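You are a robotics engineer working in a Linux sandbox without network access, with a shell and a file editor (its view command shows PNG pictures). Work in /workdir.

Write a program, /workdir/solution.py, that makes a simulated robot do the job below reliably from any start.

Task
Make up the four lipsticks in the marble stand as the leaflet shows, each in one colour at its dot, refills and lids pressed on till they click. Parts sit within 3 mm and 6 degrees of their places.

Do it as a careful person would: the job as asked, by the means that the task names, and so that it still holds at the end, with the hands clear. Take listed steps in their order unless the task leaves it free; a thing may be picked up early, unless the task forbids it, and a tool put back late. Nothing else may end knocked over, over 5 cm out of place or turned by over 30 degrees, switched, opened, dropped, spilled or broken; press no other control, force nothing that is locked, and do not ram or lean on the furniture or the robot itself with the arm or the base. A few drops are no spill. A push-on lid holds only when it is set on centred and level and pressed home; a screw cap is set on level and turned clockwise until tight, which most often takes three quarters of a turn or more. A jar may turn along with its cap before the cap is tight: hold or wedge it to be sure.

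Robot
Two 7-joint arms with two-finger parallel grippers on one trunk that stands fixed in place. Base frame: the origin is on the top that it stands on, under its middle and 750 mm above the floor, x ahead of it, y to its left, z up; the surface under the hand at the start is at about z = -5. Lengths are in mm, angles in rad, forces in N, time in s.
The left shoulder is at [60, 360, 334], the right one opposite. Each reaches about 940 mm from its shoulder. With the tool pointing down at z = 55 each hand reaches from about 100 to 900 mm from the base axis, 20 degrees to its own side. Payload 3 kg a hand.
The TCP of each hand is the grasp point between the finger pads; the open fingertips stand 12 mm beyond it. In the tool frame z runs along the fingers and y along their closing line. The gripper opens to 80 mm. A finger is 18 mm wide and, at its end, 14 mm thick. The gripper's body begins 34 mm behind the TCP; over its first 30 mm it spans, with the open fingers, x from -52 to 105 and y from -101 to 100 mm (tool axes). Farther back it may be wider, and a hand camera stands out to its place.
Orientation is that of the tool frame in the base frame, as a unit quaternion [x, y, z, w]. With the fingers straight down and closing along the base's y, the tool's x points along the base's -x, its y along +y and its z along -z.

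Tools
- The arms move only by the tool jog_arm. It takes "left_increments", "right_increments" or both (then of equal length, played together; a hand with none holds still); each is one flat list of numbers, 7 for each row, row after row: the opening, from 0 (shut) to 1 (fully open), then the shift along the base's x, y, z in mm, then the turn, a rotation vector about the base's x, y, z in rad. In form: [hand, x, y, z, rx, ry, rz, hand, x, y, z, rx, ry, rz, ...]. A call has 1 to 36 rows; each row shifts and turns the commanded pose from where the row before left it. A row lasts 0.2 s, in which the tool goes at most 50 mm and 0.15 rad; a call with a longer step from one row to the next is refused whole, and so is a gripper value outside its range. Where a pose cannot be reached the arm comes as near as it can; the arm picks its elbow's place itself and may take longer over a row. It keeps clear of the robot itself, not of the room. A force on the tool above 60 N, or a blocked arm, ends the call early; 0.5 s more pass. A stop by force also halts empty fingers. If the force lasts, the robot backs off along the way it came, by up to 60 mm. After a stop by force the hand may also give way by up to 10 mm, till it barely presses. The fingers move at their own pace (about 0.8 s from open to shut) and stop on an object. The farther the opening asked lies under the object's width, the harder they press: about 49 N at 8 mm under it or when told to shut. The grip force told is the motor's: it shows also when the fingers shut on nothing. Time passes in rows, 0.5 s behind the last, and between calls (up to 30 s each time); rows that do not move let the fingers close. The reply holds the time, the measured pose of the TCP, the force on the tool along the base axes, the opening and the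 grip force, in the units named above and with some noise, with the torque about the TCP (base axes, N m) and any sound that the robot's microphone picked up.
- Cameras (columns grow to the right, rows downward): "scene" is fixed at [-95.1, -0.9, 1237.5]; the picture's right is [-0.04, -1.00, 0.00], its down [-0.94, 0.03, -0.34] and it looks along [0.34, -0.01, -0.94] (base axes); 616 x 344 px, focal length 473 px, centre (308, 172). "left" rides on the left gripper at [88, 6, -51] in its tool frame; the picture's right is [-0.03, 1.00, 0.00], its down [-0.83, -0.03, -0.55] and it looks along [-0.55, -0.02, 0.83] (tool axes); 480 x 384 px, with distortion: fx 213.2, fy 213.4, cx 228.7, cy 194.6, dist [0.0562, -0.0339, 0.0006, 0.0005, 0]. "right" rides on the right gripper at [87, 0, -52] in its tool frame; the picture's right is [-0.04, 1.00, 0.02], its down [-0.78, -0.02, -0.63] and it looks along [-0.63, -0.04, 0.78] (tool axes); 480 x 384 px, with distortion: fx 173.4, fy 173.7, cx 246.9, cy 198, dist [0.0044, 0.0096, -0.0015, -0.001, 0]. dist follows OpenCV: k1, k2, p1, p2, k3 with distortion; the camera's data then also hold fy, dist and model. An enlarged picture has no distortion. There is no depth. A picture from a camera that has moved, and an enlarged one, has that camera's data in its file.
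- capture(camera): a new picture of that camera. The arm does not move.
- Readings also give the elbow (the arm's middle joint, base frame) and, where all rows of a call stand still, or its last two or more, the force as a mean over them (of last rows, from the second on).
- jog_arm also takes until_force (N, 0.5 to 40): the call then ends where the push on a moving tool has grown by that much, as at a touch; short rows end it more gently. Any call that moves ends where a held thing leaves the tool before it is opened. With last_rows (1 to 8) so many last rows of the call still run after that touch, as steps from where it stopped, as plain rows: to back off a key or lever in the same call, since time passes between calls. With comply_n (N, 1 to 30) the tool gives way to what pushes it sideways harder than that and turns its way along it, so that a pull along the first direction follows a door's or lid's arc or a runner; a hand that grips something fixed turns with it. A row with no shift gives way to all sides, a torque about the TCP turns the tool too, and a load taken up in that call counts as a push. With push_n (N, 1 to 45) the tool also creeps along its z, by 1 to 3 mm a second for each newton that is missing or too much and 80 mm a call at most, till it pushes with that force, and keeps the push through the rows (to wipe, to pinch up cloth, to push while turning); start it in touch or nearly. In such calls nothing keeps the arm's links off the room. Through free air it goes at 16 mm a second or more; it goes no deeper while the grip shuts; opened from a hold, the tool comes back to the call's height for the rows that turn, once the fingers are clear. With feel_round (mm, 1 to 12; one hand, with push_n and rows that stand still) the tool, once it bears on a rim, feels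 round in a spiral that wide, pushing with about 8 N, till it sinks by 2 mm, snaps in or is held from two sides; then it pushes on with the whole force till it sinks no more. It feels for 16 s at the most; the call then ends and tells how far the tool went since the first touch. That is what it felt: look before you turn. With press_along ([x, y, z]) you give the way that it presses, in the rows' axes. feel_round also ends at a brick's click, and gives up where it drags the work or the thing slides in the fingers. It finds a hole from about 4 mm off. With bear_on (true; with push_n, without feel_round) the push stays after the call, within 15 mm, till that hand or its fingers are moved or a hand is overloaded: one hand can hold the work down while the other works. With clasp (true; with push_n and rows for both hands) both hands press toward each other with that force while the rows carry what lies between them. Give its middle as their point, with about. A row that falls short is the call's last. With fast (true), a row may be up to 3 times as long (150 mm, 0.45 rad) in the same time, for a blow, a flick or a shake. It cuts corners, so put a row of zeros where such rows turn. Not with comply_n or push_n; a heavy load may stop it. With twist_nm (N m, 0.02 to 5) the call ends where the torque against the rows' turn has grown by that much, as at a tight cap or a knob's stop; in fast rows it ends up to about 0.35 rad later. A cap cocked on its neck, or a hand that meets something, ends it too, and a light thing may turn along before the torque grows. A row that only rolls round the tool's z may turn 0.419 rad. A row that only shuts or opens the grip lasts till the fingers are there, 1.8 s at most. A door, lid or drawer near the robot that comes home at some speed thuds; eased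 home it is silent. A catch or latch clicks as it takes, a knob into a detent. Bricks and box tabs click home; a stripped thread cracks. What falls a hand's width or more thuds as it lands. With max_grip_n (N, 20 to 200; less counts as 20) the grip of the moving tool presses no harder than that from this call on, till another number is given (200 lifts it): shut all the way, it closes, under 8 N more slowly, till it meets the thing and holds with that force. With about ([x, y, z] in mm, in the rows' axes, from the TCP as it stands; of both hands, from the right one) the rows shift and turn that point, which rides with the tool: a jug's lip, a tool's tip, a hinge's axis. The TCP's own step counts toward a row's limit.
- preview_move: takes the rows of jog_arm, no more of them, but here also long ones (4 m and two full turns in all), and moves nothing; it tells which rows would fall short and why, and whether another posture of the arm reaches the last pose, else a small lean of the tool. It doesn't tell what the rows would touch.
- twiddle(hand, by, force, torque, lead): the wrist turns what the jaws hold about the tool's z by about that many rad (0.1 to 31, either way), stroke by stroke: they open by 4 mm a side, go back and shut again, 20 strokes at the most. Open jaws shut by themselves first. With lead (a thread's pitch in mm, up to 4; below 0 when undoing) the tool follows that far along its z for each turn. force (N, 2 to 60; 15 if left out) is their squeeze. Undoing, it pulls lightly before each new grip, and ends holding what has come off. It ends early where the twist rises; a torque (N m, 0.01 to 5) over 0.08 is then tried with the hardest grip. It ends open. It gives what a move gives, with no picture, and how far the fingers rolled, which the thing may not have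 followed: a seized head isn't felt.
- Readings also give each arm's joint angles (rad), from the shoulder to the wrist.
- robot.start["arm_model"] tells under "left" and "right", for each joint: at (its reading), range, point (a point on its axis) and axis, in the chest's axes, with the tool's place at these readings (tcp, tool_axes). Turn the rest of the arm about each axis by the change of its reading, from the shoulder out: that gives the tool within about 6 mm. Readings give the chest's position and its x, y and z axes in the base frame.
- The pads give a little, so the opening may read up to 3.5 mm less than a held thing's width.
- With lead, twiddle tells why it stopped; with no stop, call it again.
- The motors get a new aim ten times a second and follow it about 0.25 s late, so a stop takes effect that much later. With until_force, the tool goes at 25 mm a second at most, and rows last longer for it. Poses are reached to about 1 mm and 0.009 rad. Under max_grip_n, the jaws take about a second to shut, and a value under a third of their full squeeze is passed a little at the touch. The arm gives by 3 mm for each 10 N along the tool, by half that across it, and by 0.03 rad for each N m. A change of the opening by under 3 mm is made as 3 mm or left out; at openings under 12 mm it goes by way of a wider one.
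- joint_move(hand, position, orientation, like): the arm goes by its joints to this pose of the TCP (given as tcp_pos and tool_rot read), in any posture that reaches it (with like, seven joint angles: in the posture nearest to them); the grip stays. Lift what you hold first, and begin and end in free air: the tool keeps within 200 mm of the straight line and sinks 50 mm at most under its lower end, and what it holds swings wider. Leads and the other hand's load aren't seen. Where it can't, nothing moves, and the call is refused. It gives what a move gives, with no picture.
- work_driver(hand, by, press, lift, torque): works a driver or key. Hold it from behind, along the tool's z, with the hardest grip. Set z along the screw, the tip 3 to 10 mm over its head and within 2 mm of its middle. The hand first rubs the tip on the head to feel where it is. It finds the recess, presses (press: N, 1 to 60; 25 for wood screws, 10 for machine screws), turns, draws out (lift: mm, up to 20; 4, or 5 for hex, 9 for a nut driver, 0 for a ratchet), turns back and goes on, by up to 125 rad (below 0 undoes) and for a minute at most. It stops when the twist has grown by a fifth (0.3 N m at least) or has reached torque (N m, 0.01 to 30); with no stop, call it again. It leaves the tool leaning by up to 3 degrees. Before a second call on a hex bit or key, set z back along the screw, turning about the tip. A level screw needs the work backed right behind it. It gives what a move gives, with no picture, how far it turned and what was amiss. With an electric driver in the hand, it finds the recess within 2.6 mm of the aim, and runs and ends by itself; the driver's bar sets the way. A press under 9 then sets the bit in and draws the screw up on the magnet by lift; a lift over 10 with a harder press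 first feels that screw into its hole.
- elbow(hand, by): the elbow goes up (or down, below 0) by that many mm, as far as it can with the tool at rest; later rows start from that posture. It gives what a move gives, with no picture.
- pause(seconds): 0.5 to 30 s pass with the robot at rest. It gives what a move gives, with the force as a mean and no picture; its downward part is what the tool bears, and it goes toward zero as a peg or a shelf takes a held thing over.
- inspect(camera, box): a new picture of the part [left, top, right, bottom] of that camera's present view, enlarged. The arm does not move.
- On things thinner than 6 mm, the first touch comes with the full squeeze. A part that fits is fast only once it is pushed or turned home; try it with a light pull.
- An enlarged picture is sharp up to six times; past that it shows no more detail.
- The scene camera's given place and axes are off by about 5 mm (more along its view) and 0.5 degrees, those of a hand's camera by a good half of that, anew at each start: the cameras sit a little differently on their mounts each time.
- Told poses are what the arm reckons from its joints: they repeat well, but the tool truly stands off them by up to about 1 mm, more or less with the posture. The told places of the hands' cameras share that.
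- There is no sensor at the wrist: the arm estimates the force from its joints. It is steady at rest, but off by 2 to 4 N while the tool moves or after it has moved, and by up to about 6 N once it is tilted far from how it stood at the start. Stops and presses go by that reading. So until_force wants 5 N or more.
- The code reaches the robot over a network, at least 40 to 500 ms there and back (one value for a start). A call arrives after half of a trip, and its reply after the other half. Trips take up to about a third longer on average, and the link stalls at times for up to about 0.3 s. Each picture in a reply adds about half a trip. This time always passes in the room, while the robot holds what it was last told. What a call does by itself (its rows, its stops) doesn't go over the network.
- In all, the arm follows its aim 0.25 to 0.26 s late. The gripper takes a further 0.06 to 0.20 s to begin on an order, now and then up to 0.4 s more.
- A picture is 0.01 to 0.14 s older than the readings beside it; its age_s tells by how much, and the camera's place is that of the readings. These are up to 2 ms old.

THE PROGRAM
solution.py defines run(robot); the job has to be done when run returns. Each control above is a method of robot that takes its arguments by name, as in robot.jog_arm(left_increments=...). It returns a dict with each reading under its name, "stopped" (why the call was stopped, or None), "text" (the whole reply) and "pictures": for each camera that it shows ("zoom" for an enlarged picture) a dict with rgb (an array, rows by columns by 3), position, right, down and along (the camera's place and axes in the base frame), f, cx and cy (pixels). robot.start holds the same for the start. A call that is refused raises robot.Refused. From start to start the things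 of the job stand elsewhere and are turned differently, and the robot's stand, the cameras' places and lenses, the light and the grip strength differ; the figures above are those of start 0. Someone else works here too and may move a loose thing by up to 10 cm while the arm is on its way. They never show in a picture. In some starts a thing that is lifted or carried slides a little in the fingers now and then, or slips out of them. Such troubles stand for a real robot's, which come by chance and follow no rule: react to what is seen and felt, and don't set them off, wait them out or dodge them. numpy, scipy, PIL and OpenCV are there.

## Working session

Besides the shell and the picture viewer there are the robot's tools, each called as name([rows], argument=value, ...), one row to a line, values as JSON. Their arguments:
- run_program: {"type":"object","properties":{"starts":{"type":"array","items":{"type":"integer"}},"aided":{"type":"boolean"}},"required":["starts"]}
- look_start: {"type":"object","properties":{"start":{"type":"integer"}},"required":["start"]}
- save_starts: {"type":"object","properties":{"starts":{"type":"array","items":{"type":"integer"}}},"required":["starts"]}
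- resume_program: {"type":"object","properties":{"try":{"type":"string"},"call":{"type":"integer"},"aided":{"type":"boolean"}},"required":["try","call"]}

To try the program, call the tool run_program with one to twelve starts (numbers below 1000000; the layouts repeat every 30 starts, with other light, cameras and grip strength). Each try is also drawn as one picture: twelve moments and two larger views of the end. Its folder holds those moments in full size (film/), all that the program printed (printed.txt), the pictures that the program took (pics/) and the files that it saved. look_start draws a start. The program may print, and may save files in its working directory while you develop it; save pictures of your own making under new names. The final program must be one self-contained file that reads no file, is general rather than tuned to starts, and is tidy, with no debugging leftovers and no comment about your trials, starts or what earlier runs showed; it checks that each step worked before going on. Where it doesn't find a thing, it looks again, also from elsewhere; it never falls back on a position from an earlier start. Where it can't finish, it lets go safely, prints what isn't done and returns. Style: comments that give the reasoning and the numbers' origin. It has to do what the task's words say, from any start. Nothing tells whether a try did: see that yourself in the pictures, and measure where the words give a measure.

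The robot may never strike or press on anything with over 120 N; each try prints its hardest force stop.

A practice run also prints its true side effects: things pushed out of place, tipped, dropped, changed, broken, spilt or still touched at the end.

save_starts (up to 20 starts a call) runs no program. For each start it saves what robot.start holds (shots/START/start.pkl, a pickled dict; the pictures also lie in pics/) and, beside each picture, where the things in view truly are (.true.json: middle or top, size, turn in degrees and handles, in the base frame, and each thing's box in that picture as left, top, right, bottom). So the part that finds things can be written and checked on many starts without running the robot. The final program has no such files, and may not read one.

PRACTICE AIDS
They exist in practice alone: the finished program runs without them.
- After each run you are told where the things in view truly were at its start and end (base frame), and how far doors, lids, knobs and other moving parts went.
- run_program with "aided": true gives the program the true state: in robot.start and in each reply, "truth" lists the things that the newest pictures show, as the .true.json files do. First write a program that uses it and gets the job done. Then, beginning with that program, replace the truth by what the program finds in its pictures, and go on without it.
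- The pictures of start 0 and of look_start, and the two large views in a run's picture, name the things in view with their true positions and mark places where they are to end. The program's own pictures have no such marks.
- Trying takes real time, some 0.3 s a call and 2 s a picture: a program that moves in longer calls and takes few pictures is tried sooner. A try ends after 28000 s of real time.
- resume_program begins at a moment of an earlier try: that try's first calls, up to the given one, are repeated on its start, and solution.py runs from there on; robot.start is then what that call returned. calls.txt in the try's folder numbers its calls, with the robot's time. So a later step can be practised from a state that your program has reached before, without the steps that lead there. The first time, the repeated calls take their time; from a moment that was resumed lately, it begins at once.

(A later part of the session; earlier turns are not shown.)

View /workdir/dev/a.png

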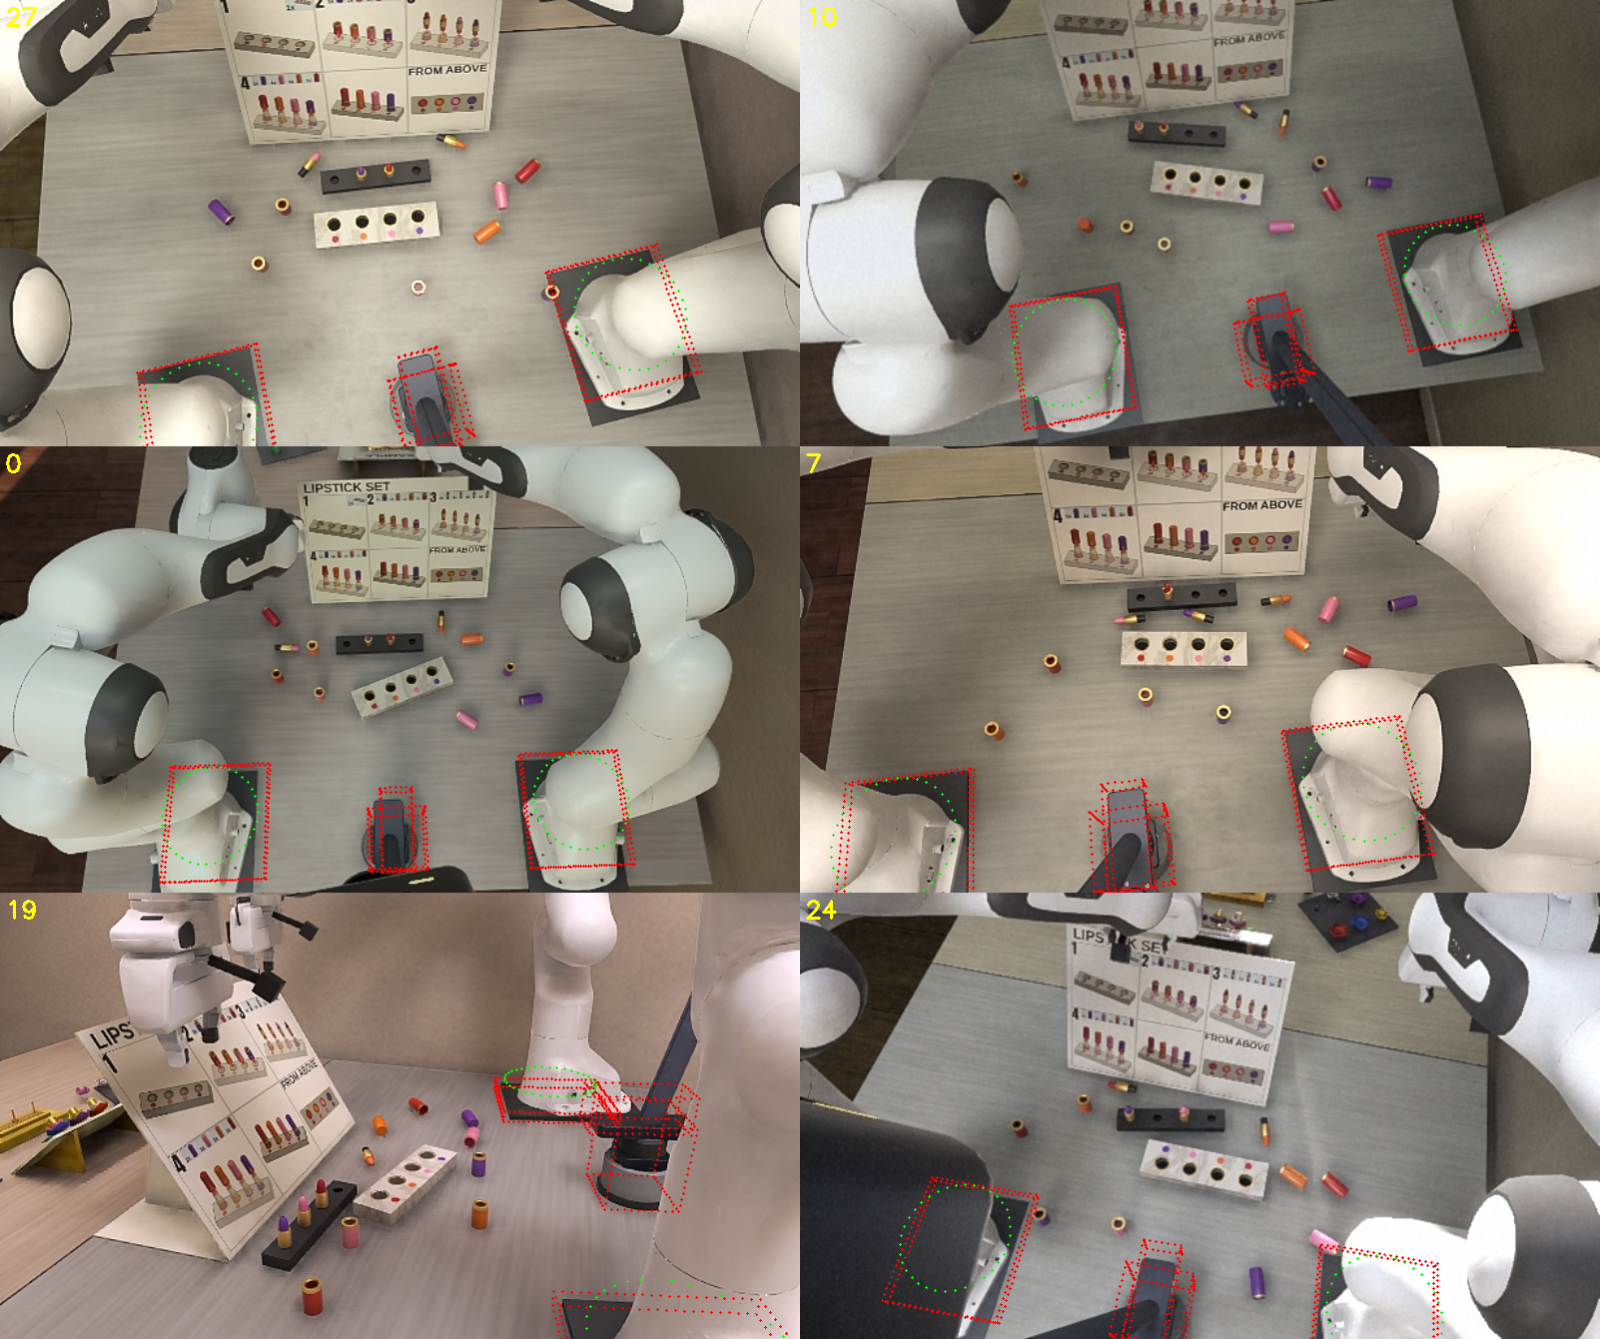

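```bash
cd /workdir/dev && wc -l src/*.py && cat src/00_head.py src/10_geometry.py src/20_kinematics.py src/30_robot.py
```

```text
    12 src/00_head.py
   116 src/10_geometry.py
    79 src/20_kinematics.py
   279 src/30_robot.py
   210 src/40_things.py
   124 src/50_fitting.py
   240 src/60_finding.py
   232 src/70_planning.py
   263 src/75_grasps.py
   246 src/80_eyes.py
   259 src/90_job.py
  2060 total
"""Make up four lipsticks in the marble stand."""

import collections
import dataclasses
import functools
import itertools

import cv2
import numpy as np
from scipy import ndimage
from scipy.optimize import least_squares
from scipy.spatial.transform import Rotation

# ---------------------------------------------------------------- geometry

UP = np.array([0.0, 0.0, 1.0])
HANDS = ("left", "right")


def unit(v):
    v = np.asarray(v, float)
    return v / np.maximum(np.linalg.norm(v, axis=-1, keepdims=True), 1e-9)


def dot(a, b):
    return np.sum(a * b, axis=-1)


def turn(vector):
    """Rotation matrix of a rotation vector."""
    return Rotation.from_rotvec(vector).as_matrix()


def turn_between(start, end):
    """Rotation vector, in base axes, that takes one orientation to another."""
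    return Rotation.from_matrix(end @ start.T).as_rotvec()


def swing(a, b):
    """The smallest rotation that takes direction a to direction b."""
    return turn(unit(np.cross(a, b)) * angle_between(a, b))


def angle_between(a, b):
    return float(np.arctan2(np.linalg.norm(np.cross(a, b)), a @ b))


def heading(angle):
    return np.array([np.cos(angle), np.sin(angle), 0.0])


def frame(z, x):
    """Orientation with its z along z and its x as near to x as can be."""
    z = unit(z)
    y = unit(np.cross(z, x))
    return np.column_stack([np.cross(y, z), y, z])


def frame_about(z):
    """Any orientation with its z along z."""
    return frame(z, np.eye(3)[np.argmin(np.abs(z))])


def ball(middle, radius):
    return middle + radius * unit([way for way in itertools.product((-1, 0, 1), repeat=3) if any(way)])


def ramp(value, zero, one):
    return np.clip((value - zero) / (one - zero), 0, 1)


class Pose:
    """A place p and an orientation R (its columns are the frame's axes)."""

    def __init__(self, p, R):
        self.p, self.R = np.array(p, float), np.array(R, float)

    def __matmul__(self, inner):
        return Pose(self.p + self.R @ inner.p, self.R @ inner.R)

    def inverse(self):
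        return Pose(-self.R.T @ self.p, self.R.T)

    def world(self, points):
        return np.asarray(points, float) @ self.R.T + self.p

    def local(self, points):
        return (np.asarray(points, float) - self.p) @ self.R

    def shifted(self, by):
        return Pose(self.p + by, self.R)

    def near(self, other, mm, rad):
        return np.linalg.norm(self.p - other.p) < mm and np.linalg.norm(turn_between(self.R, other.R)) < rad


class Box:
    def __init__(self, pose, half):
        self.pose, self.half = pose, np.array(half, float)

    @classmethod
    def between(cls, low, high):
        low, high = np.array(low, float), np.array(high, float)
        return cls(Pose((low + high) / 2, np.eye(3)), np.abs(high - low) / 2)

    def carried(self, pose):
        return Box(pose @ self.pose, self.half)

    def distance(self, points):
        """Signed distance: below zero inside."""
        x, y, z = np.moveaxis(np.abs(self.pose.local(points)) - self.half, -1, 0)
        outside = np.sqrt(np.maximum(x, 0) ** 2 + np.maximum(y, 0) ** 2 + np.maximum(z, 0) ** 2)
        return outside + np.minimum(np.maximum(np.maximum(x, y), z), 0)

    def edges(self, step=1e6):
        """Points along the edges; with no step, the corners."""
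        lines = [np.linspace(-h, h, int(np.ceil(2 * h / step)) + 1) for h in self.half]
        grid = np.stack(np.meshgrid(*lines), axis=-1).reshape(-1, 3)
        return self.pose.world(grid[np.isclose(np.abs(grid), self.half).sum(axis=1) >= 2])

    def hides(self, eye, points, grow=0.0):
        """Which of the points have this box between themselves and the eye."""
        start = self.pose.local(eye)
        way = self.pose.local(points) - start
        way = np.where(np.abs(way) < 1e-9, 1e-9, way)
        a, b = (-self.half - grow - start) / way, (self.half + grow - start) / way
        enter, leave = np.minimum(a, b).max(axis=-1), np.maximum(a, b).min(axis=-1)
        return (enter < leave) & (enter < 1) & (leave > 0)


# -------------------------------------------------------------- kinematics

# Link lengths, as the joint points of robot.start["arm_model"] give them.
UPPER_ARM, FOREARM, ELBOW_OFFSET, WRIST_OFFSET, TOOL_LENGTH = 316.0, 384.0, 82.5, 88.0, 207.0

# Balls that cover the links, as they look in the pictures: (link, place on it, radius).
BALLS = [("post", (0, 0, -305), 92), ("post", (0, 0, -225), 80), ("post", (0, 0, -140), 68),
         ("post", (0, -65, 0), 70), ("post", (0, 65, 0), 70), ("upper", (0, 0, 115), 68),
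         ("upper", (0, 0, 220), 65), ("fore", (0, -50, 0), 65), ("fore", (0, 50, 0), 65),
         ("fore", (-82, 0, 95), 65), ("wrist", (0, 10, -195), 62), ("wrist", (0, 65, -95), 50),
         ("wrist", (0, 70, 0), 62), ("wrist", (0, 0, 0), 58), ("tool", (0, 0, -30), 54), ("tool", (0, 0, 50), 52)]
BALL_RADII = np.array([radius for _, _, radius in BALLS], float)


class Kinematics:
    """One arm's joints. The left arm is the right one mirrored in y."""

    def __init__(self, start, hand):
        model = start["arm_model"][hand]
        self.mirror = np.array([1.0, -1.0 if hand == "left" else 1.0, 1.0])
        self.shoulder = np.array(start["chest position"]) + model["point"][0]
        self.low, self.high = np.array(model["range"]).T

    def margin(self, joints):
        """How far the nearest joint is from its stop."""
        return np.minimum(joints - self.low, self.high - joints).min(axis=-1)

    def forward(self, joints):
        """For rows of joint angles: the TCP, the tool's axes and the middles of the links' balls."""
        joints = np.atleast_2d(joints)
        turns = [turn(np.outer(joints[:, k], [0.0, 1.0, 0.0] if k % 2 else UP)) for k in range(7)]
        post, _, upper, fore, _, wrist, tool = itertools.accumulate(turns, np.matmul)
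        elbow = upper @ [ELBOW_OFFSET, 0, UPPER_ARM]
        carpus = elbow + fore @ [-ELBOW_OFFSET, 0, FOREARM]
        flange = carpus + wrist @ [-WRIST_OFFSET, 0, 0]
        links = {"post": (0, post), "upper": (0, upper), "fore": (elbow, fore),
                 "wrist": (carpus, fore @ turns[4]), "tool": (flange, tool)}
        balls = np.stack([links[link][0] + links[link][1] @ place for link, place, _ in BALLS], axis=1)
        return (self.shoulder + (flange + tool[..., 2] * TOOL_LENGTH) * self.mirror,
                tool * np.outer(self.mirror, self.mirror), self.shoulder + balls * self.mirror)

    def postures(self, pose, margin=0.04):
        """All postures that reach a pose, in closed form for a sweep of the last joint."""
        x, y, z = (pose.R * np.outer(self.mirror, self.mirror)).T
        j7, bend, side = (g.ravel() for g in np.meshgrid(
            np.arange(self.low[6], self.high[6], 0.04), [1.0, -1.0], [1.0, -1.0]))
        outward = np.outer(np.sin(j7), y) - np.outer(np.cos(j7), x)
        axis6 = np.outer(np.sin(j7), x) + np.outer(np.cos(j7), y)
        wrist = (pose.p - self.shoulder) * self.mirror - TOOL_LENGTH * z - WRIST_OFFSET * outward
        span, way = np.linalg.norm(wrist, axis=1), unit(wrist)
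        a, b = np.hypot(UPPER_ARM, ELBOW_OFFSET), np.hypot(FOREARM, ELBOW_OFFSET)
        kink_a, kink_b = np.arctan(ELBOW_OFFSET / UPPER_ARM), np.arctan(ELBOW_OFFSET / FOREARM)
        with np.errstate(invalid="ignore", divide="ignore"):   # out of reach gives NaN
            j4 = np.pi + kink_a + kink_b - np.arccos((a * a + b * b - span ** 2) / (2 * a * b))
            off_line = np.arccos((b * b + span ** 2 - a * a) / (2 * b * span)) + kink_b
            along, across = dot(way, outward), way @ z
            slope = np.arctan2(across, along) + bend * np.arccos(np.cos(off_line) / np.hypot(along, across))
            axis5 = np.cos(slope)[:, None] * outward + np.outer(np.sin(slope), z)
            axis4 = unit(np.cross(way, axis5))
            axis3 = np.cos(j4)[:, None] * axis5 - np.sin(j4)[:, None] * np.cross(axis4, axis5)
            j1 = np.arctan2(side * axis3[:, 1], side * axis3[:, 0])
            j2 = side * np.arccos(np.clip(axis3[:, 2], -1, 1))
            axis2 = np.column_stack([-np.sin(j1), np.cos(j1), 0 * j1])
            j3 = np.arctan2(dot(np.cross(axis2, axis4), axis3), dot(axis2, axis4))
            j5 = np.arctan2(dot(np.cross(axis4, axis6), axis5), dot(axis4, axis6))
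            j6 = (np.pi - slope) % (2 * np.pi) - np.pi / 2
            joints = np.column_stack([j1, j2, j3, j4, j5, j6, j7])
            return joints[self.margin(joints) > margin]

    def strain(self, joints):
        """A cost for postures: joints near their stops, and an elbow swung out sideways."""
        room = np.minimum(joints - self.low, self.high - joints)
        # The arm is straight, and cannot follow a line, well before joint 4 meets its stop.
        room[:, 3] = np.minimum(room[:, 3], joints[:, 3] - 0.55)
        sideways = np.sin(joints[:, 1]) * np.sin(joints[:, 2])
        return (np.sum(np.maximum(1 - room / 0.45, 0) ** 2, axis=1) * 3 + 2.5 * sideways ** 2
                + 0.12 * joints[:, 2] ** 2 + 0.04 * joints[:, 4] ** 2)


# ---------------------------------------------------------- arms and cameras

FULL_OPENING = 80.0
FINGERTIP = 12.0    # the fingertips stand this far beyond the TCP
PAD_HALF = 9.0      # half a finger's width
THINNEST = 7.0      # a refill's stem is 12 mm or more, and the pads give by up to 3.5
TOUCH = 7.0         # N; the force reading drifts by up to 4 N in a move


class Setback(Exception):
    """A step did not work; the job looks again and goes on from what it sees."""


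class Lost(Setback):
    """The room is not as it was thought to be, so all of it has to be looked at again."""


class Blocked(Setback):
    """No grip on a part has room."""


class Picture:
    """An undistorted picture and the pose of its camera."""

    def __init__(self, rgb, f, centre, pose, tool=None, blinds=()):
        self.rgb, self.f, self.centre = rgb, f, np.array(centre, float)
        self.pose, self.tool = pose, tool
        self.blinds = list(blinds)   # boxes of the camera's own gripper
        self.size = np.array(rgb.shape[1::-1])
        self.level = np.percentile(rgb[::8, ::8].max(axis=-1), 65)   # about the table's brightness

    def project(self, points):
        local = self.pose.local(points)
        return self.centre + self.f * local[..., :2] / np.maximum(local[..., 2:], 1.0)

    def edge(self, points, tangents):
        """Pixels and normals of edge points; the normals point out of an anticlockwise outline."""
        pixels = self.project(points)
        return pixels, unit(self.project(points + 0.01 * tangents) - pixels)[:, ::-1] * [-1, 1]

    def rays(self, pixels):
        flat = (np.asarray(pixels, float) - self.centre) / self.f
        return unit(flat @ self.pose.R[:, :2].T + self.pose.R[:, 2])

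    def on_level(self, pixels, z):
        rays = self.rays(pixels)
        return self.pose.p + rays * (z - self.pose.p[2]) / np.minimum(rays[..., 2:], -0.02)

    def pixel_size(self, point):
        """Millimetres per pixel at a point."""
        return max(self.pose.local(point)[2], 1.0) / self.f

    def shows(self, points, border=2):
        pixels = self.project(points)
        seen = np.all((pixels > border) & (pixels < self.size - 1 - border), axis=-1)
        for box in self.blinds:
            seen &= ~box.hides(self.pose.p, points, 0.5)
        return seen

    def sample(self, pixels):
        """Colours at a grid of pixel places."""
        return cv2.remap(self.rgb, np.float32(pixels), None, cv2.INTER_LINEAR,
                         borderMode=cv2.BORDER_REPLICATE)


class Camera:
    """Takes enlarged pictures, and corrects their told poses by what was measured."""

    def __init__(self, link, name, arm=None):
        self.link, self.name, self.arm = link, name, arm
        self.lens = link.call("capture", camera=name)["pictures"][name]
        self.size = np.array(self.lens["rgb"].shape[1::-1], float)
        self.correction = Pose(np.zeros(3), np.eye(3))
        self.gain = np.ones(3, np.float32)
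        self.mounts = []
        self.note_mount(self.lens)

    @staticmethod
    def told(data):
        axes = np.column_stack([data["right"], data["down"], data["along"]])
        return Pose(data["position"], Rotation.from_matrix(axes).as_matrix())

    def note_mount(self, data):
        """The tool's turn is told to 3 digits only, so the mount is a mean over the first pictures."""
        if len(self.mounts) < 9:
            self.mounts.append(self.arm.pose.inverse() @ self.told(data) if self.arm else self.told(data))
            self.mount = Pose(np.mean([m.p for m in self.mounts], axis=0),
                              Rotation.from_matrix([m.R for m in self.mounts]).mean().as_matrix())

    @property
    def pose(self):
        return (self.arm.pose @ self.mount if self.arm else self.mount) @ self.correction

    def pixels(self, points):
        """Where points lie in the plain view; good enough to aim an enlargement."""
        local = self.pose.local(points)
        return [self.lens["cx"], self.lens["cy"]] + self.lens["f"] * local[..., :2] / np.maximum(local[..., 2:], 1.0)

    def take(self, middle=None, zoom=1.0):
        half = self.size / 2 / np.clip(zoom, 1.0, 6.0)
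        middle = half if middle is None else np.clip(middle, half, self.size - half)
        box = [int(round(v)) for v in (*(middle - half), *(middle + half))]
        data = self.link.call("inspect", camera=self.name, box=box)["pictures"]["zoom"]
        self.note_mount(data)
        tool = self.told(data) @ self.mount.inverse() if self.arm else None
        blinds = [b.carried(tool) for b in self.arm.blinds()] if self.arm else []
        # cx and cy count from the picture's corner, array indices from the first pixel's middle.
        return Picture(np.float32(data["rgb"]) * self.gain, data["f"], (data["cx"] - 0.5, data["cy"] - 0.5),
                       self.told(data) @ self.correction, tool, blinds)

    def look_at(self, *groups):
        """The closest picture that holds all these groups of points."""
        pixels = np.clip(self.pixels(np.vstack(groups)), 0, self.size)
        low, high = pixels.min(axis=0), pixels.max(axis=0)
        return self.take((low + high) / 2, np.min(self.size / (high - low + 1)))

    def tiles(self, places, detail):
        """Overlapping pictures of the places, at about detail mm a pixel."""
        zoom = np.clip(np.linalg.norm(places.mean(axis=0) - self.pose.p) / self.lens["f"] / detail, 1, 6)
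        pixels, span = self.pixels(places), self.size / zoom
        low, high = np.clip([pixels.min(axis=0), pixels.max(axis=0)], 0, self.size)
        counts = np.maximum(np.ceil((high - low - span) / (0.94 * span)), 0).astype(int) + 1
        middles = itertools.product(*map(np.linspace, low + span / 2, high - span / 2, counts))
        return [self.take(middle, zoom) for middle in middles if (np.abs(pixels - middle) < span / 2).all(axis=1).any()]

    def balance(self, pictures, places, tint=(1.0, 1.0, 1.0)):
        """Take the colour cast out of these and all later pictures, by places of a known tint."""
        seen = np.vstack([picture.sample(picture.project(places[None]))[0][picture.shows(places)] for picture in pictures])
        if len(seen):
            cast = (np.median(seen, axis=0) + 1) / tint
            self.gain *= cast.mean() / cast
            for picture in pictures:
                picture.rgb *= cast.mean() / cast


class Link:
    """Calls the robot, and keeps its newest readings and the sounds it heard."""

    def __init__(self, robot):
        self.robot, self.readings, self.sounds = robot, dict(robot.start), []

    def call(self, control, **arguments):
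        try:
            reply = getattr(self.robot, control)(**arguments)
        except self.robot.Refused as refusal:
            raise Setback(f"{control} was refused: {refusal}") from None
        self.readings.update(reply)
        self.sounds += [line for line in reply["text"].splitlines() if line.startswith("heard")]
        return reply


def finger_boxes(opening):
    """Each finger: its 18 x 14 mm end, and the two steps in which it thickens toward the body."""
    steps = ((PAD_HALF, 0, 14, -6, FINGERTIP), (9.5, 5, 19, -16, -6), (10.5, 8, 27, -34, -16))
    return [Box.between((-x, side * (opening / 2 + inner), back), (x, side * (opening / 2 + outer), front))
            for side in (-1, 1) for x, inner, outer, back, front in steps]


def as_load(part, tool):
    """A part in the tool's frame after the pads have centred it and, unless it is far askew, swung it into line."""
    load = part.at(tool.inverse() @ part.pose)
    if abs(load.axis[1]) > 0.15:
        return load.at(load.pose.shifted(-load.middle * [0, 1, 0]))
    return load.at(Pose(load.pose.p * [1, 0, 1], frame_about(load.axis * [1, 0, 1])))


class Arm:
    def __init__(self, link, hand):
        self.link, self.hand = link, hand
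        self.kinematics = Kinematics(link.readings, hand)
        self.asked_opening = min(self.opening, FULL_OPENING)
        self.camera = Camera(link, hand, self)
        lens = self.camera.mount
        # The body is slim at its front and widens toward the wrist. Its told span in x comes from a
        # small block on one side and, on the other, the camera: a cube behind its lens, on a stalk.
        self.body = [Box.between((-22, -102, -70), (22, 102, -34)),
                     Box.between((-45, -102, -145), (34, 102, -70)),
                     Box.between((-52, -16, -82), (-30, 16, -45)),
                     Box(lens.shifted(-18 * lens.R[:, 2]), (20, 19, 19)),
                     Box.between((34, lens.p[1] - 9, -108), (85, lens.p[1] + 9, -68))]
        self.body_points = np.vstack([box.edges(12) for box in self.body])
        self.load = None       # the held part, in the tool's frame
        self.aim = self.pose   # the commanded pose, from which rows count

    def reading(self, name):
        return np.array(self.link.readings[f"{self.hand}_{name}"], float)

    @property
    def pose(self):
        return Pose(self.reading("tcp_pos"), Rotation.from_quat(self.reading("tool_rot")).as_matrix())

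    @property
    def joints(self):
        return self.reading("joint angles")

    @property
    def opening(self):
        return float(self.reading("opening"))

    @property
    def force(self):
        return self.reading("force")

    @property
    def held(self):
        """The held part where it is in the room."""
        return self.load.at(self.pose @ self.load.pose)

    def blinds(self):
        return finger_boxes(self.opening) + self.body[:1]

    def jog(self, shift, spin, rows, rest=0, **options):
        """Equal rows, then some at rest. True if the call was stopped early."""
        grip = self.asked_opening / FULL_OPENING
        numbers = [grip, *(shift / max(rows, 1)), *(spin / max(rows, 1))] * rows + [grip, 0, 0, 0, 0, 0, 0] * rest
        reply = self.link.call("jog_arm", **{f"{self.hand}_increments": [float(n) for n in numbers]}, **options)
        # After a touch, the commanded pose lies as far along the rows as the tool got.
        done = (self.pose.p - self.aim.p) @ shift / max(shift @ shift, 1) if reply["stopped"] else 1
        self.aim = Pose(self.aim.p + done * shift, turn(np.clip(done, 0, 1) * spin) @ self.aim.R)
        if "now the measured" in reply["text"]:
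            self.aim = self.pose
        return bool(reply["stopped"])

    def line(self, goal, step=20.0, **options):
        """Straight to a pose, step mm a row. True if something stopped it."""
        shift, spin = goal.p - self.aim.p, turn_between(self.aim.R, goal.R)
        rows = max(np.linalg.norm(shift) / step, np.linalg.norm(spin) / 0.1, 1)
        stopped = self.jog(shift, spin, min(int(np.ceil(rows)), 33), **options)
        if not self.pose.near(self.aim, 4, 0.05):   # so that the next move makes up for it
            self.aim = self.pose
        return stopped

    def feel_to(self, goal, step):
        """Slowly toward a pose until something is touched; how many mm were left."""
        way = unit(goal.p - self.pose.p)
        self.line(goal, step, until_force=TOUCH)
        return (goal.p - self.pose.p) @ way

    def set_opening(self, opening, squeeze=200):
        self.asked_opening = float(np.clip(opening, 0, FULL_OPENING))
        self.jog(np.zeros(3), np.zeros(3), 0, rest=2, max_grip_n=squeeze)

    def let_go(self, opening):
        opening = min(opening, FULL_OPENING)
        for _ in range(3):   # the fingers can be late in starting
            if abs(self.opening - opening) > 2 or abs(self.asked_opening - opening) > 2:
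                self.set_opening(opening)
        self.load = None

    def close_on(self, part, span, squeeze=200):
        """Shut the fingers; if they meet something no wider than the span, the part is the load."""
        for _ in range(3):
            before = self.opening
            self.set_opening(0, squeeze)
            if before - self.opening < 0.5:
                break
        if THINNEST < self.opening < span + 2:
            self.load = as_load(part, self.pose)

    def take_posture(self, joints):
        """By the joints; where that is refused, along the same way in short straight moves."""
        places, axes, _ = self.kinematics.forward(np.linspace(self.joints, joints, 4)[1:])
        try:
            stopped = self.link.call("joint_move", hand=self.hand, position=places[-1].tolist(), like=joints.tolist(),
                                     orientation=Rotation.from_matrix(axes[-1]).as_quat().tolist())["stopped"]
            self.aim = self.pose if stopped else Pose(places[-1], axes[-1])
        except Setback:
            stopped = any(self.line(Pose(*pose), 30.0) for pose in zip(places, axes))
        self.check_hold()
        if stopped or not self.pose.near(Pose(places[-1], axes[-1]), 10, 0.1):
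            raise Setback(f"the {self.hand} arm was held up on its way")

    def check_hold(self):
        if self.load and self.opening < THINNEST:
            part = self.load
            self.let_go(FULL_OPENING / 2)
            raise Setback(f"the {part} has slipped out of the {self.hand} hand")
```

```bash
cd /workdir/dev && cat src/40_things.py src/70_planning.py
```

```text
# ------------------------------------------------------------------- things

COLOURS = ("red", "orange", "pink", "purple")
GOLD, BLACK, PLAIN, TINT = 4, 5, 6, 7   # looks; 0 to 3 are the colours, TINT is a part's own
KINDS = ("case", "refill", "lid")       # in the leaflet's order

# The set's proportions, in mm for a hole pitch of 50; its true scale is measured.
# A part is a stack of cones from its foot up: (z, radius, z, radius, look).
SECTIONS = {
    "case": [(0, 11.45, 31.5, 11.45, TINT), (31.5, 11.5, 36, 11.5, GOLD)],
    "refill": [(0, 5.8, 0.8, 6.55, BLACK), (0.8, 6.55, 16, 6.55, BLACK), (16, 8.8, 38.1, 8.8, GOLD),
               (38.1, 8.8, 39, 8.0, GOLD), (39, 6.25, 46, 6.25, TINT), (46, 6.25, 53, 4.9, TINT),
               (53, 4.9, 57, 1.9, TINT)],
    "lid": [(0, 11.45, 0.4, 11.45, TINT), (0.4, 11.5, 3.5, 11.5, GOLD), (3.5, 11.45, 46.3, 11.45, TINT),
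            (46.3, 11.45, 48, 9.8, TINT)],
}
BORES = {"case": (36, 7.0), "lid": (0, 9.3)}            # height and radius of the mouth
SEATS = {"case": -15.5, "refill": 4.5, "lid": 20.5}     # a seated part's foot over the stand's top
ROUND = np.array([heading(a) for a in np.linspace(0, 2 * np.pi, 36, endpoint=False)])


class Part:
    """A case, refill or lid. Its frame is at its foot, with z toward its top."""

    def __init__(self, kind, colour, pose, scale):
        self.kind, self.colour, self.pose, self.scale = kind, colour, pose, scale
        self.sections = np.array(SECTIONS[kind])[:, :4] * scale
        self.length, self.radius = self.sections[-1, 2], self.sections[:, 1].max()

    def __str__(self):
        return f"{COLOURS[self.colour]} {self.kind}"

    def at(self, pose):
        return Part(self.kind, self.colour, pose, self.scale)

    @property
    def key(self):
        return self.kind, self.colour

    @property
    def axis(self):
        return self.pose.R[:, 2]

    @property
    def middle(self):
        return self.pose.p + self.axis * self.length / 2

    def radius_at(self, z):
        return np.interp(z, self.sections[:, ::2].ravel(), self.sections[:, 1::2].ravel())

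    def distance(self, points):
        x, y, z = np.moveaxis(self.pose.local(points)[..., None], -2, 0)
        low, r_low, high, r_high = self.sections.T
        out, beyond = np.hypot(x, y) - np.maximum(r_low, r_high), np.maximum(low - z, z - high)
        return np.where((out > 0) | (beyond > 0), np.hypot(np.maximum(out, 0), np.maximum(beyond, 0)), out).min(axis=-1)

    def surface(self):
        rings = [z * UP + self.radius_at(z) * ROUND[::4] for z in np.linspace(0, self.length, 7)]
        return self.pose.world(np.vstack(rings))

    def hides(self, eye, points, grow=0.0):
        """Which of the points have this part between themselves and the eye."""
        way, far = unit(points - eye), np.linalg.norm(points - eye, axis=-1)
        steps = (way @ (self.middle - eye))[:, None] + np.linspace(-0.5, 0.5, 15) * self.length
        probes = eye + way[:, None] * np.minimum(steps, far[:, None] - 2 - 2 * grow)[..., None]
        return self.distance(probes).min(axis=1) < grow

    def paint(self, picture, corner, shape, sunk=0.0):
        """The looks that the part gives to a window of a picture; -1 beside it. A hole hides sunk mm."""
        canvas = np.full(shape, -1, np.int8)
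        eye = self.pose.local(picture.pose.p)[2]

        def fill(rings, look):
            points = np.vstack([max(z, sunk) * UP + radius * ROUND for z, radius in rings])
            sixteenths = np.int32(np.round(16 * (picture.project(self.pose.world(points)) - corner)))
            cv2.fillConvexPoly(canvas, cv2.convexHull(sixteenths), look, shift=4)

        for k in np.argsort(-np.maximum(self.sections[:, 0] - eye, eye - self.sections[:, 2])):
            fill(self.sections[k].reshape(2, 2), SECTIONS[self.kind][k][4])
        if self.kind in BORES:
            z, radius = np.array(BORES[self.kind]) * self.scale
            if (eye > z) == (z > 0):
                fill([(z, radius)], PLAIN)
        return canvas

    def outline(self, picture):
        """Edge points in the part's frame, their normals in the picture, and the looks behind and ahead."""
        eye = self.pose.local(picture.pose.p)
        rings = np.unique(self.sections.reshape(-1, 2), axis=0)
        points = [z * UP + radius * ROUND for z, radius in rings]
        tangents = [np.cross(UP, ROUND)] * len(rings)
        for (low, r_low, high, r_high), side in itertools.product(self.sections, (-1, 1)):
            slope = (r_high - r_low) / (high - low)
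            grazing = (r_low + slope * (eye[2] - low)) / max(np.hypot(*eye[:2]), 1e-6)
            if abs(grazing) < 1:
                out = heading(np.arctan2(eye[1], eye[0]) + side * np.arccos(grazing))
                along = np.arange(1.0, high - low - 0.5, 1.2)[:, None]
                points.append(low * UP + r_low * out + along * (UP + slope * out))
                tangents.append(0 * along + UP + slope * out)
        points = np.vstack(points)
        pixels, normals = picture.edge(self.pose.world(points), np.vstack(tangents) @ self.pose.R.T)
        canvas = self.paint(picture, (0, 0), picture.rgb.shape[:2])
        looks = [canvas[tuple(np.clip(np.round(pixels + step * normals), 0, picture.size - 1).astype(int).T[::-1])]
                 for step in (-1.8, 1.8)]
        looks = np.column_stack(looks)
        looks[(looks == PLAIN).any(axis=1)] = PLAIN   # the chamfered mouth has no clear edge
        return points, normals, np.where(looks < 0, PLAIN, np.where(looks == TINT, self.colour, looks))


class Stand:
    """The marble stand. Its frame is in the middle of its top, x along the holes, y toward them."""

    SIZE = np.array([220.0, 64.0, 24.0])
    HOLES = np.array([[x, 8.5, 0.0] for x in (-75.0, -25.0, 25.0, 75.0)])
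    DOTS = HOLES - [0.0, 27.0, 0.0]
    RING_RADIUS, DOT_RADIUS = 14.5, 6.5

    def __init__(self, pose, scale, colours):
        self.pose, self.scale, self.colours = pose, scale, list(colours)
        self.middle = pose.p
        self.box = Box(pose.shifted(-UP * self.SIZE[2] * scale / 2), self.SIZE * scale / 2)

    def at(self, pose):
        return Stand(pose, self.scale, self.colours)

    def seat(self, kind, colour):
        """That part as it sits when it is home."""
        foot = (self.HOLES[self.colours.index(colour)] + SEATS[kind] * UP) * self.scale
        return Part(kind, colour, Pose(self.pose.world(foot), self.pose.R), self.scale)

    def outline(self, picture):
        circles = ([(hole, self.RING_RADIUS, GOLD) for hole in self.HOLES]
                   + [(spot, self.DOT_RADIUS, colour) for spot, colour in zip(self.DOTS, self.colours)])
        points = np.vstack([centre + radius * ROUND for centre, radius, _ in circles]) * self.scale
        tangents = np.tile(np.cross(UP, ROUND), (len(circles), 1)) @ self.pose.R.T
        looks = np.repeat([(look, PLAIN) for _, _, look in circles], len(ROUND), axis=0)
        return points, picture.edge(self.pose.world(points), tangents)[1], looks


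class Rack:
    """The dark refill rack. Its frame is in its middle, x along it."""

    SIZE = np.array([199.0, 39.0, 19.5])
    FLOORS = np.array([[x, 0.0, -3.8] for x in (-75.0, -25.0, 25.0, 75.0)])

    def __init__(self, pose, scale):
        self.pose, self.scale, self.middle = pose, scale, pose.p
        self.box = Box(pose, self.SIZE * scale / 2)

    def at(self, pose):
        return Rack(pose, self.scale)

    def outline(self, picture):
        corners = np.array(list(itertools.product((-1, 1), repeat=3))) * self.box.half
        hull = corners[cv2.convexHull(np.float32(picture.project(self.pose.world(corners))),
                                      clockwise=True, returnPoints=False).ravel()]
        sides = [np.linspace(a, b, int(np.linalg.norm(b - a) / 3))[1:-1] for a, b in zip(hull, np.roll(hull, -1, axis=0))]
        points, tangents = np.vstack(sides), np.vstack([np.gradient(side, axis=0) for side in sides])
        normals = picture.edge(self.pose.world(points), tangents @ self.pose.R.T)[1]
        return points, normals, np.tile([BLACK, PLAIN], (len(points), 1))


class Leaflet:
    """The leaflet's board. Its frame is in the middle of its lower edge, x to the right, y away from the robot."""

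    LEAN, ASPECT = np.radians(30), 0.73

    def __init__(self, pose, width):
        self.pose, self.width, self.middle = pose, width, pose.p
        face = pose @ Pose(np.zeros(3), turn([-self.LEAN, 0, 0]))
        self.box = Box.between((-width / 2, 0, 0), (width / 2, 14, self.ASPECT * width)).carried(face)

    def at(self, pose):
        return Leaflet(pose, self.width)

    def outline(self, picture):
        """The lower edge, white over its own shadow."""
        points = np.outer(np.arange(20 - self.width / 2, self.width / 2 - 20, 2), [1, 0, 0])
        normals = picture.edge(self.pose.world(points), -self.pose.R[:, 0])[1]
        return points, normals, np.tile([BLACK, PLAIN], (len(points), 1))


class Room:
    """What is known of the table and the things on it."""

    def __init__(self):
        self.table = -5.0      # as the task tells it, until it is measured
        self.stand = self.rack = self.leaflet = None
        self.loose = {}        # by (kind, colour)
        self.seated = set()    # of (kind, colour)

    def tabletop(self):
        """The table is 1200 mm wide, and the leaflet stands at the middle of its far side."""
        return Box.between((-590, -720, -30), (590, 170, 0)).carried(self.leaflet.pose)

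    def wall(self):
        """A wall runs along the table's right edge, a little beyond it."""
        return Box.between((635, -1500, -100), (900, 1000, 2000)).carried(self.leaflet.pose)

    def seated_parts(self):
        return [self.stand.seat(*key) for key in sorted(self.seated)]

    def parts(self, but=()):
        """Loose and seated parts, but for those with the given keys."""
        return [part for part in [*self.loose.values(), *self.seated_parts()] if part.key not in but]

    def blocks(self):
        return [thing.box for thing in (self.stand, self.rack, self.leaflet) if thing]


# ------------------------------------------------------ reaching and travelling

# The robot's own fixed parts: the head's foot, bracket and mast, and the arms' base plates.
TRUNK = [Box.between((-55, -52, -20), (50, 52, 110)), Box.between((-60, -28, 90), (80, 28, 145)),
         Box.between((-100, -28, 140), (14, 28, 1000)),
         Box.between((-60, 258, -20), (162, 455, 0)), Box.between((-60, -455, -20), (162, -258, 0))]
TRAVEL_GAP = 12.0     # kept from everything in moves by the joints
LINK_GAP = 8.0        # always kept between the robot's parts, whose shapes are known only roughly
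ARM_GAP = 28.0        # the robot's own check keeps about this much between the two arms' links
TRAVEL_FLOOR = 45.0   # with that gap, it clears an upright lid that was put down unseen


def least(distances, count):
    """For each of count poses, the smallest of all its distances."""
    return np.min([np.full(count, 200.0)] + [d.reshape(count, -1).min(axis=1) for d in distances if d.size], axis=0)


class Hand:
    """The shape of a gripper at some opening, with what it holds, at a row of poses."""

    def __init__(self, arm, places, axes, opening, load=None):
        self.places, self.axes = np.reshape(places, (-1, 3)), np.reshape(axes, (-1, 3, 3))
        self.fingers, self.body, self.loads = finger_boxes(opening), arm.body, [load] if load else []
        tips = np.vstack([finger_points(round(opening))] + [part.surface() for part in self.loads])
        # The body's shape is known less well than the fingers', so it gets 3 mm more room.
        self.extra = np.repeat([0.0, 3.0], [len(tips), len(arm.body_points)])
        self.points = np.vstack([tips, arm.body_points]) @ self.axes.transpose(0, 2, 1) + self.places[:, None]

    def gap(self, boxes, points=np.zeros((0, 3)), radii=0.0):
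        """Per pose, the free room between the hand and some boxes and points (or balls)."""
        local = (points - self.places[:, None]) @ self.axes
        return least([box.distance(self.points) - self.extra for box in boxes if box.distance(self.places).min() < 220]
                     + [solid.distance(local) - radii for solid in self.fingers + self.loads]
                     + [box.distance(local) - radii - 3.0 for box in self.body], len(self.places))

    def gap_to(self, other):
        """The same, to another hand at one pose."""
        pose = Pose(other.places[0], other.axes[0])
        boxes = [box.carried(pose) for box in other.fingers + other.body]
        return self.gap(boxes, np.vstack([box.edges() for box in boxes]))

    def lowest(self):
        return (self.points[..., 2] - self.extra).min(axis=1)


@functools.lru_cache(maxsize=None)
def finger_points(opening):
    return np.vstack([box.edges(4) for box in finger_boxes(opening)])


def downward(place, yaw):
    """The tool pointing down, its camera looking toward that yaw."""
    return Pose(place, frame(-UP, -heading(yaw)))


def backed(pose, distance):
    return pose.shifted(-distance * pose.R[:, 2])


class Mover:
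    """Finds postures and ways for the arms that keep clear of the room and of each other."""

    def __init__(self, arms, room):
        self.arms, self.room = arms, room
        self.chance = np.random.default_rng(0)

    def partner(self, arm):
        return next(other for other in self.arms if other is not arm)

    def fixtures(self):
        return TRUNK + self.room.blocks() + ([self.room.wall()] if self.room.leaflet else [])

    def room_gap(self, hand, but=()):
        points = np.vstack([box.edges() for box in self.fixtures()] + [part.surface() for part in self.room.parts(but)])
        near = np.linalg.norm(points - hand.places[:, None], axis=-1).min(axis=0) < 170
        return hand.gap(self.fixtures(), points[near])

    def robot_gap(self, arm, joints, opening, load=None, partner_joints=None):
        """Per posture, the room left to the robot's other parts, and between the links and the room."""
        partner = self.partner(arm)
        places, axes, balls = arm.kinematics.forward(joints)
        place, axis, (others,) = partner.kinematics.forward(partner.joints if partner_joints is None else partner_joints)
        hand, other = Hand(arm, places, axes, opening, load), Hand(partner, place, axis, partner.opening)
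        radii, wide = BALL_RADII + LINK_GAP, BALL_RADII + ARM_GAP
        gaps = [hand.gap_to(other), hand.gap([], others, wide), hand.gap([], balls[:, :7], radii[:7]),
                np.linalg.norm(balls[:, :, None] - others, axis=-1) - wide[:, None] - BALL_RADII,
                np.linalg.norm(balls[:, 11:, None] - balls[:, None, :5], axis=-1) - radii[11:, None] - BALL_RADII[:5],
                balls[:, 6:, 2] - radii[6:] - self.room.table - TRAVEL_FLOOR]
        gaps += [box.distance(balls[:, 6:]) - radii[6:] for box in self.fixtures()]
        gaps += [box.carried(Pose(place[0], axis[0])).distance(balls) - wide for box in partner.body]
        return least(gaps, len(places))

    def reach(self, arm, poses, opening, partner_joints=None, limit=np.inf):
        """The best posture for the first pose from which straight moves lead to the others, and its cost."""
        postures = [arm.kinematics.postures(pose) for pose in poses]
        if not all(map(len, postures)):
            return None, np.inf
        first = postures[0]
        chain = [later[np.argmin(np.linalg.norm(first[:, None] - later, axis=-1), axis=1)] for later in postures]
        jump = np.max([np.abs(later - first).max(axis=1) for later in chain], axis=0)
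        costs = (np.max([arm.kinematics.strain(later) for later in chain], axis=0) + 10 * ramp(jump, 0.4, 0.9)
                 + 0.05 * np.abs(first - arm.joints).sum(axis=1))
        for k in np.argsort(costs)[:60:3]:
            if costs[k] > min(limit, 9.0):
                break
            if self.robot_gap(arm, np.array([later[k] for later in chain]), opening, None, partner_joints).min() > 2:
                return first[k], costs[k]
        return None, np.inf

    def is_clear(self, arm, way, tight):
        """Whether the arm can pass through a list of postures. It may have little room at those in tight."""
        def gaps_at(joints):
            hand = Hand(arm, *arm.kinematics.forward(joints)[:2], arm.opening, arm.load)
            # Until the leaflet has been found, the hands keep above its greatest height.
            floor = self.room.table + (TRAVEL_FLOOR if self.room.leaflet else 320)
            gaps = [self.room_gap(hand), self.robot_gap(arm, joints, arm.opening, arm.load) + LINK_GAP / 2, hand.lowest() - floor]
            if self.partner(arm).load:
                gaps.append(hand.gap([], self.partner(arm).held.surface()))
            return np.min(gaps, axis=0), hand.points

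        for start, end in zip(way, way[1:]):
            gaps, points = gaps_at(np.vstack([tight, np.linspace(start, end, int(np.abs(end - start).max() / 0.06) + 3)]))
            # Next to a tight posture, the gap need only grow with the distance from it.
            needed = [gaps[k] - 1.5 + 0.04 * np.linalg.norm(points - points[k], axis=-1).max(axis=1) for k in range(len(tight))]
            if np.any(gaps < np.minimum(TRAVEL_GAP, np.min(needed, axis=0))):
                return False
        return True

    def raised(self, arm, joints, lift):
        places, axes, _ = arm.kinematics.forward(joints)
        postures = arm.kinematics.postures(Pose(places[0] + lift * UP, axes[0]))
        return min(postures, key=lambda posture: np.linalg.norm(posture - joints), default=joints)

    def find_way(self, arm, goal):
        """Straight or over the things if that is clear; else ways grow from both ends until two meet."""
        ends = [arm.joints, goal]
        if self.is_clear(arm, ends, ends):
            return ends
        for lift in (50, 130):
            above = [self.raised(arm, joints, lift) for joints in ends]
            for detour in (above[1:], above[:1], above):
                if self.is_clear(arm, [arm.joints, *detour, goal], ends):
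                    return [arm.joints, *detour, goal]
        trees = [[[joints]] for joints in ends]
        for attempt in range(600):
            side = attempt % 2
            aim = self.chance.dirichlet((1, 1, 1)) @ [*ends, self.parked(arm)] + self.chance.normal(0, 0.3 + attempt / 600, 7)
            aim = np.clip(aim, arm.kinematics.low + 0.1, arm.kinematics.high - 0.1)
            way = min(trees[side], key=lambda way: np.linalg.norm(way[-1] - aim))
            way = [*way, way[-1] + (aim - way[-1]) * min(1, 0.6 / np.linalg.norm(aim - way[-1]))]
            if self.is_clear(arm, way[-2:], ends):
                trees[side].append(way)
                rest = min(trees[1 - side], key=lambda rest: np.linalg.norm(rest[-1] - way[-1]))
                if self.is_clear(arm, [way[-1], rest[-1]], ends):
                    return rest + way[::-1] if side else way + rest[::-1]
        raise Setback(f"the {arm.hand} arm finds no clear way")

    def travel(self, arm, goal):
        way = self.find_way(arm, goal)
        for start, end in zip(way, way[1:]):
            # joint_move keeps the tool near a straight line, so a wide arc is given to it in pieces.
            places = arm.kinematics.forward(np.linspace(start, end, 9))[0]
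            bulge = np.linalg.norm(places - np.linspace(places[0], places[-1], 9), axis=1).max()
            for joints in np.linspace(start, end, int(np.sqrt(bulge / 35)) + 2)[1:]:
                if np.abs(joints - arm.joints).max() > 0.004:
                    arm.take_posture(joints)

    @staticmethod
    @functools.lru_cache(maxsize=None)
    def parked(arm):
        """High up before its own shoulder: out of the scene camera's view of the table and of the other arm's way."""
        postures = arm.kinematics.postures(downward([400, 0.9 * arm.kinematics.shoulder[1], 620], 0))
        return postures[np.argmin(arm.kinematics.strain(postures))]

    def park(self, *arms):
        for arm in arms:
            if np.abs(arm.joints - self.parked(arm)).max() > 0.1:
                self.travel(arm, self.parked(arm))

    def choose(self, options, but=(), limit=np.inf):
        """The cheapest option that hand and arm have room for, or None.

        Sets its posture, for the first of its poses, and the widest of its openings that fits.
        """
        best, best_cost = None, limit
        rests = {arm: self.parked(self.partner(arm)) for arm in self.arms}
        for option in sorted(options, key=lambda option: option.cost):
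            if option.cost + 0.3 > best_cost:
                break
            places, axes = [pose.p for pose in option.poses], [pose.R for pose in option.poses]
            rooms = []
            for play in option.plays:
                hand = Hand(option.arm, places, axes, option.width + 2 * play)
                gap = self.room_gap(hand, but).min() if hand.lowest().min() > self.room.table else -1
                rooms.append((gap >= 1, min(gap, play) + 0.2 * play, min(gap, play), play))
                if gap >= play - 1 or gap < -8:
                    break
            fits, _, gap, play = max(rooms)
            cost = option.cost + 5 * ramp(gap, 5, 0) ** 2
            if not fits or cost > best_cost:
                continue
            option.opening = option.width + 2 * play
            option.posture, effort = self.reach(option.arm, option.poses, option.opening, rests[option.arm], best_cost - cost)
            cost += effort
            if cost < best_cost and option.sequel:
                cost += option.sequel()
            if cost < best_cost:
                best, best_cost = option, cost
        if best:
            best.cost = best_cost
        return best

    def go(self, option):
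        self.park(self.partner(option.arm))
        self.travel(option.arm, option.posture)


@dataclasses.dataclass
class Option:
    """One way of doing something with a hand: the poses it passes in straight moves, and its price."""

    arm: Arm
    poses: list
    cost: float = 0.0
    width: float = 0.0          # of what is between the fingers
    plays: tuple = (20.0,)      # room beside it on either side, the most wanted first
    sequel: object = None       # a function that prices what has to follow
    grip: tuple = None
    opening: float = None
    posture: np.ndarray = None
```

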